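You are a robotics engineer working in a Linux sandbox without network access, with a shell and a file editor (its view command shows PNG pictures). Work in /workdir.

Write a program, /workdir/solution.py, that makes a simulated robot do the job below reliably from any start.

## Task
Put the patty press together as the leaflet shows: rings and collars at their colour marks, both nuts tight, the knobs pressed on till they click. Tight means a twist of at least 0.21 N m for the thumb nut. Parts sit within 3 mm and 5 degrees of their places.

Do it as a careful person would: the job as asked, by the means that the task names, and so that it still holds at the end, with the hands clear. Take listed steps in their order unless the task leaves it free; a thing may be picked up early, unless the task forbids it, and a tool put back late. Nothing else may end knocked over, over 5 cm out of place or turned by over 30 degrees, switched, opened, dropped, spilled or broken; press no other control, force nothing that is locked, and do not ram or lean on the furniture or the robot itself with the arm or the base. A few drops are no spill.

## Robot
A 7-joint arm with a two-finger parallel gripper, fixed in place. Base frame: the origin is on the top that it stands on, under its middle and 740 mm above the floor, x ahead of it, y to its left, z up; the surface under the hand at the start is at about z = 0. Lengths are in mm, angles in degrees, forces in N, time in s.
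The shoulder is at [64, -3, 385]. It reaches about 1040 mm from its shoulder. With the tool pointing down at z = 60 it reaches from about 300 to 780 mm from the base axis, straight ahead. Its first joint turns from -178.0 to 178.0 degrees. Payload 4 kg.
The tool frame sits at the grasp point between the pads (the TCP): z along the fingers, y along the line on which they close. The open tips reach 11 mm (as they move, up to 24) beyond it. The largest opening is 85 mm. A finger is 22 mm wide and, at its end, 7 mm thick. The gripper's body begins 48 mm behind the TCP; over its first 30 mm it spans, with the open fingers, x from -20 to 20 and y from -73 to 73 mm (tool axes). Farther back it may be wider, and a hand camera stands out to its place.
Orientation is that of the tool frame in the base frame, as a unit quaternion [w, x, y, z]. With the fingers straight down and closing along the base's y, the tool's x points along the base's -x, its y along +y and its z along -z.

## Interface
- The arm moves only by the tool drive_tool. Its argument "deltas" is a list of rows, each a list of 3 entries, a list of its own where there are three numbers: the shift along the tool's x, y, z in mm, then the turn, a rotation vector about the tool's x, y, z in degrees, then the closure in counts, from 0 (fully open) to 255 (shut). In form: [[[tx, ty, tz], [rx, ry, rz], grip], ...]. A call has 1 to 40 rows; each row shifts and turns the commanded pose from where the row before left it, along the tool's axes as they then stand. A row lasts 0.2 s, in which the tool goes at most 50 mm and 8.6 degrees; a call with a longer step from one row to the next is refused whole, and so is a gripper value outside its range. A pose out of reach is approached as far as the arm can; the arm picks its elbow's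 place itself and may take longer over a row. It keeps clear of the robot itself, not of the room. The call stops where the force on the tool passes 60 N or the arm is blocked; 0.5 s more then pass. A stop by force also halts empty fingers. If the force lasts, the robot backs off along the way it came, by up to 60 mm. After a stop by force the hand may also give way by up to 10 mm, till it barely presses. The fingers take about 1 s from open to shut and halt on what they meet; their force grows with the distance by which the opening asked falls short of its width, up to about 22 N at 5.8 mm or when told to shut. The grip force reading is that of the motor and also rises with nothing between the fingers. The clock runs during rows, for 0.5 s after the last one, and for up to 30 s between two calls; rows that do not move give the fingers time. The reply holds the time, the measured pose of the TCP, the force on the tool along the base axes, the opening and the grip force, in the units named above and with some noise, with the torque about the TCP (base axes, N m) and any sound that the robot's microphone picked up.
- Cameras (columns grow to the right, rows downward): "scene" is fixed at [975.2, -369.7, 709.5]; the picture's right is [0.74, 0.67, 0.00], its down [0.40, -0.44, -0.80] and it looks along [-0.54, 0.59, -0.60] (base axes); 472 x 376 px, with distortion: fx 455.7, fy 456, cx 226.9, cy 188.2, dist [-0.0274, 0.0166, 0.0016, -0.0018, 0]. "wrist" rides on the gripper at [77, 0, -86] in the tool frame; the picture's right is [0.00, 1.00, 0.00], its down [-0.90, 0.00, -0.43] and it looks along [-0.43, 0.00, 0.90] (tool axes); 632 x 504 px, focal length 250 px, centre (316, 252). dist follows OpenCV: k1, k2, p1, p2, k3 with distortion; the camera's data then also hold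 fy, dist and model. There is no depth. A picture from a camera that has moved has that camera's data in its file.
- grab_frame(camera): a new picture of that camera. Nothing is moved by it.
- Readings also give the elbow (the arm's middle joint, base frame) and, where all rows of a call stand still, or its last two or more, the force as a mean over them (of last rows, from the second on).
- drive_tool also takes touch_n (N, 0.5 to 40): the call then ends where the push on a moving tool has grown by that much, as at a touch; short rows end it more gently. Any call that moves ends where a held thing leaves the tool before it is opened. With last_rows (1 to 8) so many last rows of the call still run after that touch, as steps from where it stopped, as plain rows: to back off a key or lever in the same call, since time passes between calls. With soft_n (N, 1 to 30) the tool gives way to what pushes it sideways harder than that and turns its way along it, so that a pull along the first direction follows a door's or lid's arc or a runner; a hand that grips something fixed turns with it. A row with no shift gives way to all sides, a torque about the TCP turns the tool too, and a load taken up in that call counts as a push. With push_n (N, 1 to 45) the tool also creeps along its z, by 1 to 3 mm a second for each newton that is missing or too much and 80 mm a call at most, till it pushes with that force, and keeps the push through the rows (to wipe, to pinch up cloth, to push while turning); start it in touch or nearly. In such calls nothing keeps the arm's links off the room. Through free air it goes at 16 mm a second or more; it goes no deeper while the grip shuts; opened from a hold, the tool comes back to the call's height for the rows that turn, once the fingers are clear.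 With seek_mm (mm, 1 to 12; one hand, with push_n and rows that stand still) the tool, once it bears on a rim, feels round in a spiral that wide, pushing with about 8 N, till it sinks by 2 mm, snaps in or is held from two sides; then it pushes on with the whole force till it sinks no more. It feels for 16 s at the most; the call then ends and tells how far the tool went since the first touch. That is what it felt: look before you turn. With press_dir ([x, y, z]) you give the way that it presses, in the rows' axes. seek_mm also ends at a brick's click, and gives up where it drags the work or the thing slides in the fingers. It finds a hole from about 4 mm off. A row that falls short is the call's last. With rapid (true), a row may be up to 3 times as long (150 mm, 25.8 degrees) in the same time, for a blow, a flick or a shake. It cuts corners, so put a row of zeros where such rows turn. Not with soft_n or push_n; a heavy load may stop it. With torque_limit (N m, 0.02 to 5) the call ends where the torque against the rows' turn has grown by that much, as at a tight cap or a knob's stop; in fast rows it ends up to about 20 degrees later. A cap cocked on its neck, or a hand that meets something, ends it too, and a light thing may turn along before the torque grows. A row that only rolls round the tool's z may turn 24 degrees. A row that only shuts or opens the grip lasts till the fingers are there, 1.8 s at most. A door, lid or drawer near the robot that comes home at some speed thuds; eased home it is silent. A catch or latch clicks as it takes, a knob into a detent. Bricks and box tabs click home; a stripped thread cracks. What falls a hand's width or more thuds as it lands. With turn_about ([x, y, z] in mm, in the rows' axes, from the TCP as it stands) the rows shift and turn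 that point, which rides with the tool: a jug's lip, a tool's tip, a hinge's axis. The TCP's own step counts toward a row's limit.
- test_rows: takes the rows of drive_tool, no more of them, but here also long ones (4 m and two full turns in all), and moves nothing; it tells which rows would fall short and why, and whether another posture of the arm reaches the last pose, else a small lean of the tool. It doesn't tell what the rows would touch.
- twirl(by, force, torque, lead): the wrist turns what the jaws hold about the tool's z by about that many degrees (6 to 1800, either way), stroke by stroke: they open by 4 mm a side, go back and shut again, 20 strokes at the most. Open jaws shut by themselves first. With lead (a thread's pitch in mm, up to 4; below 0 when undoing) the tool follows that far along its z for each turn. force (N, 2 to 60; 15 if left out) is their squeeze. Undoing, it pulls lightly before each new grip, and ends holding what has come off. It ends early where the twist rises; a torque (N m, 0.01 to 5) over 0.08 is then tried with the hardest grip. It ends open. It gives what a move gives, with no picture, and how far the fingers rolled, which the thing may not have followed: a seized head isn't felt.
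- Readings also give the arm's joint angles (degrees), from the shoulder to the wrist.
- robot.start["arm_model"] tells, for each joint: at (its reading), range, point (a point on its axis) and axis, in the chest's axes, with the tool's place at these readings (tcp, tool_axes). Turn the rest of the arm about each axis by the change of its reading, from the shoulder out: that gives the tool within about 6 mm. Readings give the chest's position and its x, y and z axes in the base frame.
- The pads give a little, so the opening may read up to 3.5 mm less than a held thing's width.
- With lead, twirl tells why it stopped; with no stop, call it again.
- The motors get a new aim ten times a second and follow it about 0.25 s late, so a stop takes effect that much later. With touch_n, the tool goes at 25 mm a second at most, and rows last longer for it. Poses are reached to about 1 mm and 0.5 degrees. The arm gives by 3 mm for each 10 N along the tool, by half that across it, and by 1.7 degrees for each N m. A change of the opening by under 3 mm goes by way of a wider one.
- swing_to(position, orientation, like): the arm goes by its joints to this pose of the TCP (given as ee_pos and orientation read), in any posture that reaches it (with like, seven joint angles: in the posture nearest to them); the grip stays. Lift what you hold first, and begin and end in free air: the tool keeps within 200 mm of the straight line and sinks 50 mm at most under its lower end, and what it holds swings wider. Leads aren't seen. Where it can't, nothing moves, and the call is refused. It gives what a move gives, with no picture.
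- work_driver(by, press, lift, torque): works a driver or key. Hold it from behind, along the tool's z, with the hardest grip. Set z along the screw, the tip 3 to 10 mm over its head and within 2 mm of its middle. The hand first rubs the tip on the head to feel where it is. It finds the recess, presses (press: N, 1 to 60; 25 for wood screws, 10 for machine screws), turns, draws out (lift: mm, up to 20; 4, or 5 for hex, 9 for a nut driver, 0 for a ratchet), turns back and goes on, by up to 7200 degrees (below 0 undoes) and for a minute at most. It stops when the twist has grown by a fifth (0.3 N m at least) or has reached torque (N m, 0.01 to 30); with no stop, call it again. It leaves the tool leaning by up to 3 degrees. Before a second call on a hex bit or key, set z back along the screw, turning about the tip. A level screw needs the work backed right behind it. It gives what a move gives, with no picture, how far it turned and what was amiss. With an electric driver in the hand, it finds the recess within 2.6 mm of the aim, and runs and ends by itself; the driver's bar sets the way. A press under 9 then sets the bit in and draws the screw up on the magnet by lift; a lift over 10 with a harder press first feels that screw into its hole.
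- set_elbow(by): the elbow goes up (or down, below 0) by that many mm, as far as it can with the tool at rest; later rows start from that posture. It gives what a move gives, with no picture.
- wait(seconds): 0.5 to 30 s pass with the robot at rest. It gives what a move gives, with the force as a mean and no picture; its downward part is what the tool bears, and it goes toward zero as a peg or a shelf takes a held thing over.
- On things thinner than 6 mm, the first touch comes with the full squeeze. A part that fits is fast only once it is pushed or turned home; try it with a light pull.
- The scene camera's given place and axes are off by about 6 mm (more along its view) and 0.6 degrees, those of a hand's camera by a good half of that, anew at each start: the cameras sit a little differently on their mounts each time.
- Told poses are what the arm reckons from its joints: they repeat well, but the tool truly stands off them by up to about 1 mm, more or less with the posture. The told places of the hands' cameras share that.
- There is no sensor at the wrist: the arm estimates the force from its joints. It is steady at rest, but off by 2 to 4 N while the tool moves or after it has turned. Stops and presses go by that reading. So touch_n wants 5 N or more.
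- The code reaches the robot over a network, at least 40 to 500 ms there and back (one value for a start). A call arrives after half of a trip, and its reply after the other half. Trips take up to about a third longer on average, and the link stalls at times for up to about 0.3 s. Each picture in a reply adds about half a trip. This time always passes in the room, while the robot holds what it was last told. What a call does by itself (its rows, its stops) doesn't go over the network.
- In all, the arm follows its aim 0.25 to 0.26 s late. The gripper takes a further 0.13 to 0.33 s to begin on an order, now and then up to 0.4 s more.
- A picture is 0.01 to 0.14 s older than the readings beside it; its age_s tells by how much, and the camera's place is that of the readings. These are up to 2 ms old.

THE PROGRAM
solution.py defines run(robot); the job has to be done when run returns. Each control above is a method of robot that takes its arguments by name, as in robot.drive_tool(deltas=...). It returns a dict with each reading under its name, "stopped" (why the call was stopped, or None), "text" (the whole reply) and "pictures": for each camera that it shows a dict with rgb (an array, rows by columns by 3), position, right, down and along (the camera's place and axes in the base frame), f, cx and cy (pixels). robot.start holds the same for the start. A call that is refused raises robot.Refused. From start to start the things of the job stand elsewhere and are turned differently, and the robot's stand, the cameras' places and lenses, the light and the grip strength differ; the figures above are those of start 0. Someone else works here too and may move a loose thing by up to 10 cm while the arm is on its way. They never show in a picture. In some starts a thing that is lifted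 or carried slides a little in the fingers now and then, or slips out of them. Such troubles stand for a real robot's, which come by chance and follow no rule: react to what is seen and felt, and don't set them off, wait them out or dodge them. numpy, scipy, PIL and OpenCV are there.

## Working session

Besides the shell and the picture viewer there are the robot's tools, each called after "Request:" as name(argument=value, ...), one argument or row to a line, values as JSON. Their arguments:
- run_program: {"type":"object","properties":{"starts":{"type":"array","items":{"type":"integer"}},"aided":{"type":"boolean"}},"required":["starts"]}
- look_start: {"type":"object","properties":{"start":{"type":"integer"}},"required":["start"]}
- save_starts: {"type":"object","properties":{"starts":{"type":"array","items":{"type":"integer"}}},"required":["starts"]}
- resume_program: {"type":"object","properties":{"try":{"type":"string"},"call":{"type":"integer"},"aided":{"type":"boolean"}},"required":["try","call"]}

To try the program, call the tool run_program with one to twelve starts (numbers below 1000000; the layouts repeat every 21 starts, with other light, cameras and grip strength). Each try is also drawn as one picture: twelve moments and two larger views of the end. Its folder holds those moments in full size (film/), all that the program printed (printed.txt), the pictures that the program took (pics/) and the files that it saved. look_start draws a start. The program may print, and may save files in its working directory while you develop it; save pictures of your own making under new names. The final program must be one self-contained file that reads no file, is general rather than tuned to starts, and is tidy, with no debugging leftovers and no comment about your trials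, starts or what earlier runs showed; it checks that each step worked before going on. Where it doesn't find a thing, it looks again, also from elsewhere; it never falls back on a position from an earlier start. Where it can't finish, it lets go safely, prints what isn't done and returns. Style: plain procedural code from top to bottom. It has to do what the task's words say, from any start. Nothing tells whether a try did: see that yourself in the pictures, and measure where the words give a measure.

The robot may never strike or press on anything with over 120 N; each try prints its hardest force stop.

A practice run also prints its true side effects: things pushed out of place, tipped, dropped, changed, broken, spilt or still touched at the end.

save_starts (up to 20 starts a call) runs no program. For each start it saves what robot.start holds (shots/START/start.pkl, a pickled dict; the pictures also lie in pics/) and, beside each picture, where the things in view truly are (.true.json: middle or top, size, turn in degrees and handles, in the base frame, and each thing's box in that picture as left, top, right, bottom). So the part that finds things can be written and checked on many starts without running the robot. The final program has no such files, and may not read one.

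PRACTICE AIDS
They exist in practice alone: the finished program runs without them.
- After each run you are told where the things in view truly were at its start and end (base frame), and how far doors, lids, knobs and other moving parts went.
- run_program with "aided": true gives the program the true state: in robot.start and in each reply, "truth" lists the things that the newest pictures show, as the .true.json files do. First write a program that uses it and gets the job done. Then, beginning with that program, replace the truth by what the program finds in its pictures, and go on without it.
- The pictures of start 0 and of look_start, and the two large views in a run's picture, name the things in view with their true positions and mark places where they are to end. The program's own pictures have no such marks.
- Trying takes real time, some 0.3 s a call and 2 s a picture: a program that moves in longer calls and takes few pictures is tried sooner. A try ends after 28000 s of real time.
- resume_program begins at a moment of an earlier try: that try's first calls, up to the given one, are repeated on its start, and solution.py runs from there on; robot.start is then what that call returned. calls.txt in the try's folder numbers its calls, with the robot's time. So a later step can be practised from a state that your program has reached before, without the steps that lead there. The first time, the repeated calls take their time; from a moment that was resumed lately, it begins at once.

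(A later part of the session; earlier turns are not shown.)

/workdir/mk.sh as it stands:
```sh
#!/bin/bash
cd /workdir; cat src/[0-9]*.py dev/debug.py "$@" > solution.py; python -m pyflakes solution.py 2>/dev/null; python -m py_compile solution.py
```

```bash
cd /workdir && cat src/8_handling.py src/9_run.py
```

```text
# ---------------------------------------------------------------- picking up and putting down

TOUCH = 8

# The tilts at which a part may be set down on its way to standing upright.
TILTS = (0, 40, 60, 72, 82, 90, 105, 180)


def sight_again(part):
    """Measures a loose part from where the hand is, unless the robot hides it, and forgets it if it is gone.
    Returns whether it still lies as was thought."""
    before = part.pose
    view = unhidden(look(), middle_of(part.kind, before), part)
    if share_shown(view, part.kind, before) < 0.3:
        return True
    pose = fit([view], part.kind, before, [3, 3, 1, 2, 2, 2], (7, 5, 4, 3, 2, 1.5))
    part.views = [view] + part.views[:3]
    pose = right_way_up(part.views, part.kind, settle(part.views, part.kind, None, pose)[1])
    part.pose = fit([view], part.kind, pose, [2, 2, 0, 0, 0, 1])
    part.score = showing(view, part, part.pose)
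    if part.kind == "disc" and ("plunger", "steel") in missing() and lacks_grooves(part.views, pose):
        score, pose = pin_down(part.views, "plunger", "steel", pose)
        if score > STILL_THERE:
            part.kind, part.colour, part.pose = "plunger", "steel", pose
            return False
    if part.score < STILL_THERE or length(middle_of(part.kind, part.pose) - middle_of(part.kind, before)) > 9:
        forget(part)
        return False
    return angle_between(part.pose[1][:, 2], before[1][:, 2]) < 9


def holding():
    return state.held is not None and -4.5 < state.opening - state.held.grip.width < 2.5


def held_pose():
    return compose(state.tool, state.held.pose)


def measure_held(view, guess, freedom):
    """Fits the held part to a view. Returns its support and its pose in the tool's axes."""
    pose = fit([view], state.held.kind, compose(view.tool, guess), freedom, frame=view.tool[1])
    return showing(view, state.held, pose), compose(invert(view.tool), pose)


def slide_odds(slides, up):
    """How likely a held part is to slide so in the fingers. It hardly goes any way but down."""
    return np.exp(-(length(slides - up * np.minimum(slides @ up, 0)[..., None]) / 16) ** 2)


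def follow_held(view):
    """Finds out whether and how the held part has slid in the fingers. Returns whether it shows in them.
    Its distance from the camera is uncertain by a few mm, so within that it is taken to have slid straight down."""
    part, before, pad, up = state.held, state.held.pose, state.held.grip.pad, view.tool[1][2]
    score, pose = measure_held(view, before, [1, 0.3, 0, 0, 0, 0.3])
    if score < 0.72 * part.score or length(pose[0] - before[0]) > 0.7:
        slides = grid(np.arange(-12, 12, 0.8), [0], np.arange(-12, 20, 0.8))
        guesses, found = [], [(score, pose)]
        for swung in range(-60, 61, 3):
            place, axes = nudged(before, pad, np.array([0, 0, 0, 0, swung, 0]))
            scores = match(view, part.kind, part.colour, compose(view.tool, (place, axes)), slides @ view.tool[1].T)
            scores *= slide_odds(slides, up)
            guesses.append((scores.max() - abs(swung) / 600 + (swung == 0), (place + slides[scores.argmax()], axes)))
        for (_, guess), give in product(sorted(guesses, key=lambda entry: -entry[0])[:4], (0, 4)):
            found.append(measure_held(view, guess, [4, 0.3, 4, 0, give, 0.3]))
        poses = stacked([pose for _, pose in found])
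        odds = slide_odds(carried(poses, to_local(before, [pad]))[:, 0] - pad, up)
        odds[angle_between(poses[1][:, :, 2], before[1][:, 2]) > 0.25] *= 0.92 if part.kind in LONG else 0.82
        score, pose = found[(odds * [score for score, _ in found]).argmax()]
        ray = unit(middle_of(part.kind, pose) - state.mount[0])
        across = ray - up * dot(ray, up)
        pose = pose[0] + ray * np.clip(dot(before[0] - pose[0], across) / (dot(across, across) + 0.02), -4, 4), pose[1]
        part.score = score
    part.pose = pose
    return score > STILL_THERE


def note_bump(part):
    """Remembers what the finger tips have met beside a part. It is where the part's views show the most edges."""
    tips = to_world(state.tool, finger_tips(part.grip.width + PLAY))
    spots = np.vstack(tips[:, None] + grid((-2, 2), (-2, 2), [0]))
    views = [hiding(view, [to_world(part.pose, piece) for piece in convex_pieces(part.kind)]) for view in part.views]
    edges = sum(length(sample(view.field, project(view, spots))) * shows(view, spots) for view in views)
    state.bumps.append(spots[edges >= np.quantile(edges, 0.75)])


def pick_up(move):
    """Goes to a loose part, measures it on the way down, grips it and lifts it. Returns whether it is held."""
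    part, grip = move.part, move.grip
    part.pose, part.grip = move.pose, grip
    state.tried.append(move.joints)
    if not (travel(move.joints) and sight_again(part)):
        return False
    state.grip = counts_for(grip.width + PLAY)
    place, axes = compose(part.pose, grip.pose)
    back = UP - axes[:, 1] * axes[2, 1]
    over = span_of(part.kind, part.pose)[1] + 10 - to_world((place, axes), hand_points(grip.width, 12.0))[:, 2].min()
    before = place + back * over / back[2] + way_out(middle_of(part.kind, part.pose), axes), axes
    care = dict(touch_n=2 * TOUCH) if move.cost > 50 else {}
    if not (drive(before, 20, **care) and sight_again(part)):
        return False
    state.visited.append(part.pose[0])
    forget(part)
    goal = compose(part.pose, grip.pose)
    if not drive(goal, 4, touch_n=TOUCH):
        if length(state.tool[0] - goal[0]) > 3:
            note_bump(part)
            return False
        drive(raised(state.aim, 1.5))
    set_opening(0)
    place, axes = invert(grip.pose)
    state.held, part.views = part, []
    part.pose = np.where([True, False, True], to_local(state.tool, part.pose[0]), place), axes
    if not holding():
        let_go()
        return False
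    leaning = abs(move.pose[1][2, 2]) < 0.99
    part.score, part.pose = measure_held(look(), part.pose, [2, 0.5, leaning, 0, 4 * leaning, 1])
    return rise() and holding()


def let_go():
    set_opening(state.held.grip.width + PLAY)
    state.held = None


def tool_for(pose):
    """Where the tool has to be for the held part to be at a pose."""
    return compose(pose, invert(state.held.pose))


def is_over(pose):
    """Whether the held part only has to go down, more or less, to come to a pose."""
    place, axes = tool_for(pose)
    return length((place - state.aim[0])[:2]) < 7 and length(turn_vector(axes @ state.aim[1].T)) < 5


def set_down(targets):
    """Puts the held part on the table at one of these poses. Returns whether it was let go there."""
    for _ in range(2):
        way = best_put(targets)
        if not (way and travel(way[0]) and holding()):
            return False
        follow_held(look())
        if is_over(way[1]):
            break
    if not drive(tool_for(raised(way[1], 15)), 20):
        return False
    drive(tool_for(raised(way[1], -10)), 2, touch_n=6)
    let_go()
    return True


def put_aside():
    """Empties the hand without letting anything fall, and lifts it."""
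    rise()
    if not any(holding() and set_down(free_spots(state.held.kind, tilt)) for tilt in TILTS) and holding():
        drive(raised(state.aim, -span_of(state.held.kind, held_pose())[0] - 5), 4, touch_n=6)
    if state.held:
        let_go()
    rise()


def find_again(part, place):
    """Looks round a place for a part that is no longer where it was known to be, and then on top of the press."""
    wanted = part.kind, part.colour
    if wanted in missing():
        set_opening(70)
        search([wanted], look_twice(), place, patience=8)
    if wanted in missing() and part.kind in SHAPES:
        views = []
        for y in (-MARK_Y, MARK_Y) * 3:
            travel(best_lookout(to_world(state.base, grid(STATIONS, [y], [0])), 15, [view.tool for view in views]))
            views.append(look())
        pick_out_perched(views, *wanted)


# ---------------------------------------------------------------- putting parts on the base

def follow_base(view):
    """Measures the base anew in a view. Returns whether it shows there."""
    others = bodies()[1:] + ([(state.held.kind, held_pose())] if state.held else [])
    pieces = [to_world(pose, piece) for kind, pose in others for piece in convex_pieces(kind)]
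    bare = hiding(without_robot(view), pieces)
    pose = fit([bare], "base", state.base, [2, 2, 0, 0, 0, 0.5], (5, 3, 2, 1.5))
    if support([bare], "base", None, pose) < 0.36:
        score, pose, marks = base_in(view)
        if score < 0.3 or marks != state.marks:
            return False
    state.base = pose
    return True


def find_base_again():
    """Looks for the base from other places. Returns the view in which it shows."""
    looked_from = [state.tool]
    for _ in range(8):
        travel(best_lookout([state.base[0]], 60, looked_from))
        looked_from.append(state.tool)
        view = look()
        if follow_base(view):
            return view
    raise RuntimeError("the base is no longer to be seen")


def fitted_at(kind, x):
    return next((part for part in state.fitted if part.kind == kind and abs(part.pose[0][0] - x) < 20), None)


def seat_of(kind, x):
    """Where a part belongs, in the base's axes. It is centred on the part that guides it."""
    guide = fitted_at(dict(ring="disc", plunger="ring", knob="collar").get(kind), x)
    return np.r_[guide.pose[0][:2] if guide else [x, 0], HEIGHTS[kind][1]], LEVEL


def seats(kind, x):
    return spun(kind, compose(state.base, seat_of(kind, x)))


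def carry_over(x):
    """Carries the held part to above its place. Returns its pose there in the base's axes, or None."""
    for attempt in range(4):
        way = best_put(seats(state.held.kind, x))
        if not (way and travel(way[0]) and holding()):
            return None
        seat, view = compose(invert(state.base), way[1]), look()
        if not follow_held(view):
            return None
        if not follow_base(view) and attempt < 2:
            find_base_again()
        if is_over(compose(state.base, seat)):
            return seat
        rise()
    return None


def lower_until_touch(level):
    """Lowers the held part until it bears on something. Returns the height of its foot."""
    drive(raised(state.aim, level - held_pose()[0][2] - 10), 2.2, touch_n=TOUCH)
    return held_pose()[0][2]


def insert(x):
    """Carries the held part to its place and lowers it home. Returns whether it got there.
    While a part is lost, it feels its way down. A nut or knob that will not go on is taken to be upside down."""
    entry, home = HEIGHTS[state.held.kind]
    seat = carry_over(x)
    care = dict(touch_n=2 * TOUCH) if len(state.loose) + 1 < len(steps_left()) else {}
    if not (seat and drive(tool_for(raised(compose(state.base, seat), entry + 9 - home)), 20, **care)):
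        return False
    for attempt in range(3):
        view = look()
        follow_base(view)
        just_over = raised(compose(state.base, seat), entry + 5 - home)
        if not (holding() and follow_held(view) and drive(tool_for(just_over), 10)):
            return False
        state.heard = ""
        height = lower_until_touch(home)
        if height > home + 3.5 and holding() and "snap" not in state.heard:
            press(12, seek_mm=3 + attempt)
            drive(raised(state.aim, 3))
            height = lower_until_touch(home)
        if holding() and (home - 6 < height < home + 3.5 or "snap" in state.heard):
            return True
        drive(raised(state.aim, max(entry - height, 0) + 9), 6)
    if state.held.kind in ("nut", "knob"):
        state.held.pose = flipped(state.held.kind, state.held.pose)
    return False


def press(force, **options):
    """Pushes straight down with a force."""
    note(state.robot.drive_tool(deltas=[[[0, 0, 0], [0, 0, 0], state.grip]] * 8, push_n=force,
                                press_dir=(-UP @ state.aim[1]).tolist(), **options))
    state.aim = state.tool[0], state.aim[1]


def find_fitted(view, part):
    """Where a view shows a fitted part, in the base's axes; None if it is not at its place."""
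    before = compose(state.base, part.pose)
    pose = fit([view], part.kind, before, [1.5, 1.5, 0, 0, 0, 0])
    part.score = showing(view, part, pose)
    return compose(invert(state.base), pose) if part.score > 0.4 and length(pose[0] - before[0]) < 4.5 else None


def check_fitted(part):
    """Looks whether a part sits at its place on the base, and if so measures it."""
    view = look()
    follow_base(view)
    pose = find_fitted(view, part)
    part.pose = pose or part.pose
    return pose is not None


def sits(part, expected):
    """Whether a part sits at its place on the base. Where a view tells the unexpected, more are taken."""
    looked_from = []
    while check_fitted(part) != expected:
        looked_from.append(state.tool)
        if len(looked_from) == (4 if expected else 2):
            return not expected
        travel(best_lookout([to_world(state.base, part.pose[0])], 10, looked_from))
    return expected


def undisturbed():
    """Whether the fitted parts that nothing holds down yet still sit at their places. The others are forgotten."""
    doubtful = [part for part in state.fitted if part.kind != "disc" or not fitted_at("ring", part.pose[0][0])]
    doubtful, looked_from = [] if fitted_at("bridge", 0) else doubtful, []
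    while doubtful and len(looked_from) < 5:
        travel(best_lookout([to_world(state.base, part.pose[0]) for part in doubtful], 10, looked_from))
        looked_from.append(state.tool)
        view = look()
        if not follow_base(view):
            view = find_base_again()
        doubtful = [part for part in doubtful if not find_fitted(view, part)]
    for part in doubtful:
        forget(part)
    return not doubtful


def loose_parts(kind, colour):
    return [part for part in state.loose if (part.kind, part.colour) == (kind, colour)]


def next_move(parts, targets):
    """How to get one of these parts to a target pose. One that cannot go there as it lies is first set down
    at a free spot, as nearly upright as can be."""
    kind = parts[0].kind
    move = best_move(parts, targets, 35 if kind == "bridge" else 25)
    bound = move.cost - 25 if move else np.inf
    for tilt in TILTS:
        if bound > 25 + tilt:
            other = best_move(parts, free_spots(kind, tilt), bound=min(bound - tilt, OUT_OF_THE_QUESTION))
            if other:
                move, bound = other, other.cost + tilt
    return move


def make_room(part):
    """A move that takes a part's nearest neighbour away, or None."""
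    near = [other for other in state.loose if other is not part and length(other.pose[0] - part.pose[0]) < 150]
    near.sort(key=lambda other: length(other.pose[0] - part.pose[0]))
    return next(filter(None, (best_move([other], free_spots(other.kind, 0)) for other in near)), None)


def put_in(kind, colour, x):
    """Fetches a part, puts it at its place and makes sure that it sits there. One that lies on the base goes first.
    Returns the part, or None where an earlier step has to be done again first."""
    move, state.tried, state.bumps = True, [], []
    for _ in range(20):
        if not loose_parts(kind, colour):
            search([(kind, colour)], look_twice())
        parts = loose_parts(kind, colour)
        parts = [part for part in parts if over_base(to_world(part.pose, surface(kind)))] or parts
        if not parts:
            raise RuntimeError(f"no {colour} {kind} was found")
        targets = seats(kind, x)
        move = next_move(parts, targets) or not move and make_room(parts[0])
        if not move:
            state.bumps = []
            travel(best_lookout([parts[0].pose[0]], 25, [state.tool]))
            forget(parts[0])
            find_again(parts[0], parts[0].pose[0])
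            continue
        home = pick_up(move) and move.targets is targets and insert(x)
        if home:
            let_go()
        elif holding() and move.targets is not targets:
            set_down(move.targets)
        put_aside()
        place = state.tool[0]
        if home or over_base(place) and (kind, colour) in missing():
            part = SimpleNamespace(kind=kind, colour=colour, pose=seat_of(kind, x))
            state.fitted.append(part)
            if sits(part, home):
                return part
            forget(part)
        find_again(move.part, place)
        if not undisturbed():
            return None
    raise RuntimeError(f"the {colour} {kind} could not be put at its place")


# ---------------------------------------------------------------- nuts and knobs

PITCH, NUT_HOME = 1.25, 82


def roll(angle, advance, opening):
    """Sets the fingers, then turns the hand about its own axis while it advances along it."""
    state.grip, count = counts_for(opening), int(abs(angle) / 24) + 1
    rows = [[[0, 0, 0], [0, 0, 0], state.grip]] + [[[0, 0, advance / count], [0, 0, angle / count], state.grip]] * count
    stopped = note(state.robot.drive_tool(deltas=rows))["stopped"]
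    state.aim = state.tool if stopped else compose(state.aim, (UP * advance, turn(UP * angle)))
    return not stopped


def come_over(part, grip, wrist_angle):
    """Takes the hand to above a fitted part and measures that. Returns the tool's pose for the grip, or None."""
    poses = spun(part.kind, compose(state.base, part.pose))
    cost, joints = reaching(height_maps(part), part.kind, poses, grip)
    k = (cost + np.abs(joints[:, 6] - wrist_angle) / 10).argmin()
    if cost[k] < OUT_OF_THE_QUESTION and travel(joints[k]) and check_fitted(part):
        return compose((to_world(state.base, part.pose[0]), poses[1][k]), grip.pose)
    return None


def screw_down(nut, goal):
    """Runs a nut down with a light grip in long strokes, then pulls it tight.
    Returns whether the torque was reached."""
    to_go = (nut.pose[0][2] - NUT_HOME) / PITCH * 360
    state.grip = counts_for(39)
    drive(raised(goal, 16), 20)
    drive(goal, 4, touch_n=TOUCH)
    while roll(-min(300, (150 - state.joints[6]) / 0.76), 0, 39) and to_go > 20:
        stroke = np.clip((88 - state.joints[0]) / 0.22, 60, min(to_go, 300))
        roll(stroke, stroke / 360 * PITCH, 26)
        to_go -= stroke
    for torque, most in ((0.3, 540), (0.26, 120), (0.235, 120)):
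        stopped = note(state.robot.twirl(by=most, force=60, torque=torque, lead=PITCH))["stopped"]
        state.aim, state.grip = state.tool, counts_for(state.opening)
        tight = "rose to the torque" in (stopped or "")
        if tight:
            break
    rise()
    nut.pose = np.r_[nut.pose[0][:2], NUT_HOME + to_go / 360 * PITCH * (not tight)], LEVEL
    return tight


def tighten(nut):
    """Screws a nut down until it is tight. One that is no longer on its post is forgotten."""
    for _ in range(5):
        goal = come_over(nut, grips("nut")[0], -20)
        tight = goal and screw_down(nut, goal)
        if not sits(nut, True):
            forget(nut)
            return
        if tight:
            return
    raise RuntimeError("a nut could not be tightened")


def press_home(knob):
    """Presses on a knob with the shut fingers, unless it has clicked already."""
    on_top = SimpleNamespace(width=0, pose=(UP * (height_of("knob") + tip_depth(0) + 12), pointing_down(0)))
    for force in (25, 35, 45):
        goal = "snap" not in state.heard and come_over(knob, on_top, state.joints[6])
        if goal:
            set_opening(0)
            drive(goal, 20)
            drive(raised(goal, -16), 2.2, touch_n=TOUCH)
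            press(force)
            rise()
            set_opening(50)
    if "snap" not in state.heard:
        raise RuntimeError("a knob has not clicked")


# ---------------------------------------------------------------- the job

def begin(robot):
    vars(state).clear()
    vars(state).update(robot=robot, random=np.random.default_rng(0), mount=CAMERA_MOUNT, heard="", grip=0,
                       base=None, marks=MARK_COLOURS, loose=[], fitted=[], held=None, tried=[], bumps=[],
                       first_views=[], visited=[], area=None, border=45,
                       clutter=np.zeros((0, 3)), board_votes=np.zeros((MAP_CELLS, MAP_CELLS), np.float32))
    note(robot.start)
    state.aim, state.start = state.tool, state.tool[0]


def steps_left():
    """Kind, colour and place along the base of the parts that are not fitted yet, in the leaflet's order."""
    marked = list(zip(state.marks, STATIONS))
    steps = ([("disc", "pale", x) for x in STATIONS] + [("ring", colour, x) for colour, x in marked]
             + [("plunger", "steel", x) for x in STATIONS] + [("sleeve", "pale", x) for x in POSTS]
             + [("bridge", "black", 0)] + [("nut", "black", x) for x in POSTS]
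             + [("collar", colour, x) for colour, x in marked] + [("knob", "black", x) for x in STATIONS])
    return [(kind, colour, x) for kind, colour, x in steps if not fitted_at(kind, x)]


def assemble():
    for _ in range(len(steps_left()) + 10):
        part = put_in(*steps_left()[0])
        if part and part.kind == "nut":
            tighten(part)
        if part and part.kind == "knob":
            press_home(part)
        if not steps_left():
            return
    raise RuntimeError("parts keep coming off again")


def run(robot):
    begin(robot)
    try:
        views = measure_base()
        search(missing(), views, patience=10)
        state.first_views, state.area = views, free_area()
        assemble()
        print("The press is put together.")
    except (RuntimeError, robot.Refused) as trouble:
        print(f"Not done: {trouble}. Still to be fitted:", ", ".join(kind for kind, _, _ in steps_left()) or "nothing")
    put_aside()
    drive(raised(state.aim, 70))
```

```bash
cd /workdir && ./mk.sh && cp -r src /tmp/src_032 && grep -n '.\{121,\}' src/*.py; cat dev/debug.py | head -80; cat lg.sh; ls runs | tail -5
```

```text
# ======== DEV ONLY ========
import pickle as _pk, time as _time, resource as _rs, faulthandler as _fh
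np.set_printoptions(precision=1, suppress=True, linewidth=200)
cv2.setNumThreads(1)
_D = dict(n=0, t=0, calls=0, truth={})
_log = open('log.txt', 'w', buffering=1)
_fh.enable(_log); _RSS = lambda: _rs.getrusage(0).ru_maxrss // 1024
def _L(*a): print(f"{_D['t']:.0f}/{_D['calls']}", *a, file=_log)
class _Robot:
    def __init__(s, r): s.r = r; s.start = r.start; s.Refused = r.Refused
    def __getattr__(s, name):
        def call(**kw):
            try: r = getattr(s.r, name)(**kw)
            except s.Refused as e: _L('  REFUSED', name, e, kw if name != 'drive_tool' else ''); raise
            _D['calls'] += 1; _D['last'] = r; _D['t'] = r.get('time_s', _D['t'])
            for t in r.get('truth') or []: _D['truth'][(t['name'], tuple(t['centre']))] = t
            if name == 'swing_to':
                _L('  swing', np.array(r['ee_pos']).round(), np.round(r['joint angles']).astype(int), 'dq', int(np.abs(np.array(kw['like']) - r['joint angles']).max()), r['stopped'] or '', r.get('heard') or '', 'w', r['gripper_width'])
            elif name != 'grab_frame':
                _L('  ' + name[:5], np.array(r['ee_pos']), 'F', np.array(r['force']), 'w', r['gripper_width'], 'j', np.round(r['joint angles'])[[0, 6]], (r['stopped'] or '')[:70], r.get('heard') or '', r.get('fingers rolled') or '')
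            return r
        return call
_look = look
def look():
    v = _look(); p = dict(_D['last']['pictures']['wrist']); p['rgb'] = cv2.imencode('.png', p['rgb'])[1]
    v.n = _D['n']; _D['n'] += 1
    _pk.dump(dict(picture=p, tool=v.tool, opening=state.opening, truth=_D['last'].get('truth'), mount=state.mount), open(f'v{v.n:03d}.pkl', 'wb'))
    _L('  look', f'rss{_RSS()}', v.n)
    return v
_begin = begin
def begin(robot): _begin(_Robot(robot))
def _dump(name):
    strip = lambda p: p and SimpleNamespace(**{k: ([v.n for v in x] if k == 'views' else x) for k, x in vars(p).items()})
    d = {k: x for k, x in vars(state).items() if k not in ('robot',)}; d['first_views'] = [v.n for v in state.first_views]
    d['loose'] = [strip(p) for p in state.loose]; d['fitted'] = [strip(p) for p in state.fitted]; d['held'] = strip(state.held)
    d['board_votes'] = np.packbits(state.board_votes > 0); d['truth'] = _D['truth']; d['calls'] = _D['calls']
    _pk.dump(d, open(name + '.st', 'wb'))
def _wrap(name, pre=None, post=None):
    f = globals()[name]
    def g(*a, **k):
        x = pre(*a, **k) if pre else None
        r = f(*a, **k)
        if post: post(r, x, *a)
        return r
    globals()[name] = g
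_tilt = lambda pose: round(float(angle_between(pose[1][:, 2], UP)), 1)
_P = lambda p: f'{p.kind} {p.pose[0]} t{_tilt(p.pose)} s{p.score:.2f}'
_E = []
def _ev(s): _E.append(f"{s}@{_D['calls']}"); _L('!!', s)
def _put(kind, colour, x): _L('== PUT', kind, colour, x, f'cpu {_time.process_time():.0f}'); _dump(f"c{_D['calls']}")
_wrap('put_in', _put)
_wrap('tighten', lambda p: (_L('== TIGHTEN'), _dump(f"c{_D['calls']}")))
_wrap('pick_up', lambda m: _L('pick', _P(m.part), f'cost {m.cost:.0f} lean', m.grip.lean, 'w', m.grip.width, 'to', m.targets[0][0], _tilt((0, m.targets[1][0]))), lambda r, x, m: r or _ev('pickfail ' + m.part.kind))
_wrap('sight_again', lambda p: p.pose, lambda r, x, p: _L('sight', r, _P(p), 'd', p.pose[0] - x[0]))
_wrap('follow_held', lambda v: (state.held.pose, state.held.score), lambda r, x, v: (_L('held', r, _P(state.held), f'was {x[1]:.2f} d', state.held.pose[0] - x[0][0]), length(state.held.pose[0] - x[0][0]) > 1 and _ev(f'slid {state.held.kind} {state.held.pose[0] - x[0][0]}')))
_wrap('follow_base', lambda v: state.base, lambda r, x, v: (_L('base', r, 'd', state.base[0][:2] - x[0][:2], f'{turn_vector(state.base[1] @ x[1].T)[2]:.2f}'), r or _ev('nobase')))
_wrap('check_fitted', None, lambda r, x, p, *a: (_L('fitted', r, _P(p)), r or _ev('notfitted ' + p.kind)))
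_wrap('insert', lambda x: _D['calls'], lambda r, x, *a: (r or _ev('insertfail'), r and _D['calls'] - x > 12 and _ev(f"retry {state.held.kind} {_D['calls'] - x}"), _L('foot', held_pose()[0], _tilt(held_pose()))))
_wrap('search', lambda *a, **k: _D['n'], lambda r, x, *a: (_L('searched', missing(), *map(_P, state.loose[-2:])), _ev(f"search{_D['n'] - x}{[k for k, _ in missing()] or ''}")))
_wrap('press_home', lambda k: 'snap' in state.heard or _ev('nosnap'))
_wrap('next_move', None, lambda r, x, *a: r or _ev('nomove'))
_wrap('set_down', None, lambda r, x, *a: _ev(f'setdown {r}'))
_wrap('undisturbed', lambda: _D['n'], lambda r, x: (_L('undisturbed', r, _D['n'] - x), (not r or _D['n'] - x > 2) and _ev(f"disturbed {not r} {_D['n'] - x}")))
_wrap('note_bump', lambda p: _ev('bump'))
_wrap('travel', None, lambda r, x, *a: r or _ev('travelfail'))
def _end(*a):
    look(); _dump('end'); print(len(state.fitted), 'fitted; cpu', round(_time.process_time()), 'rss', _RSS(), '|', '; '.join(_E)[:900])
_wrap('run', None, _end)
#!/bin/bash
# lg.sh run from to  (calls)
awk -F'[/ ]' -v a=$2 -v b=$3 '$2>=a && $2<=b' /workdir/runs/$1/log.txt | grep -v ' look ' | sed -E 's/ +/ /g; s/\[ /[/g; s/ \]/]/g; s/\. / /g; s/\.\]/]/g' | cut -c1-${4:-170}
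031_start263
031_start266
031_start267
031_start271
031_start272
```

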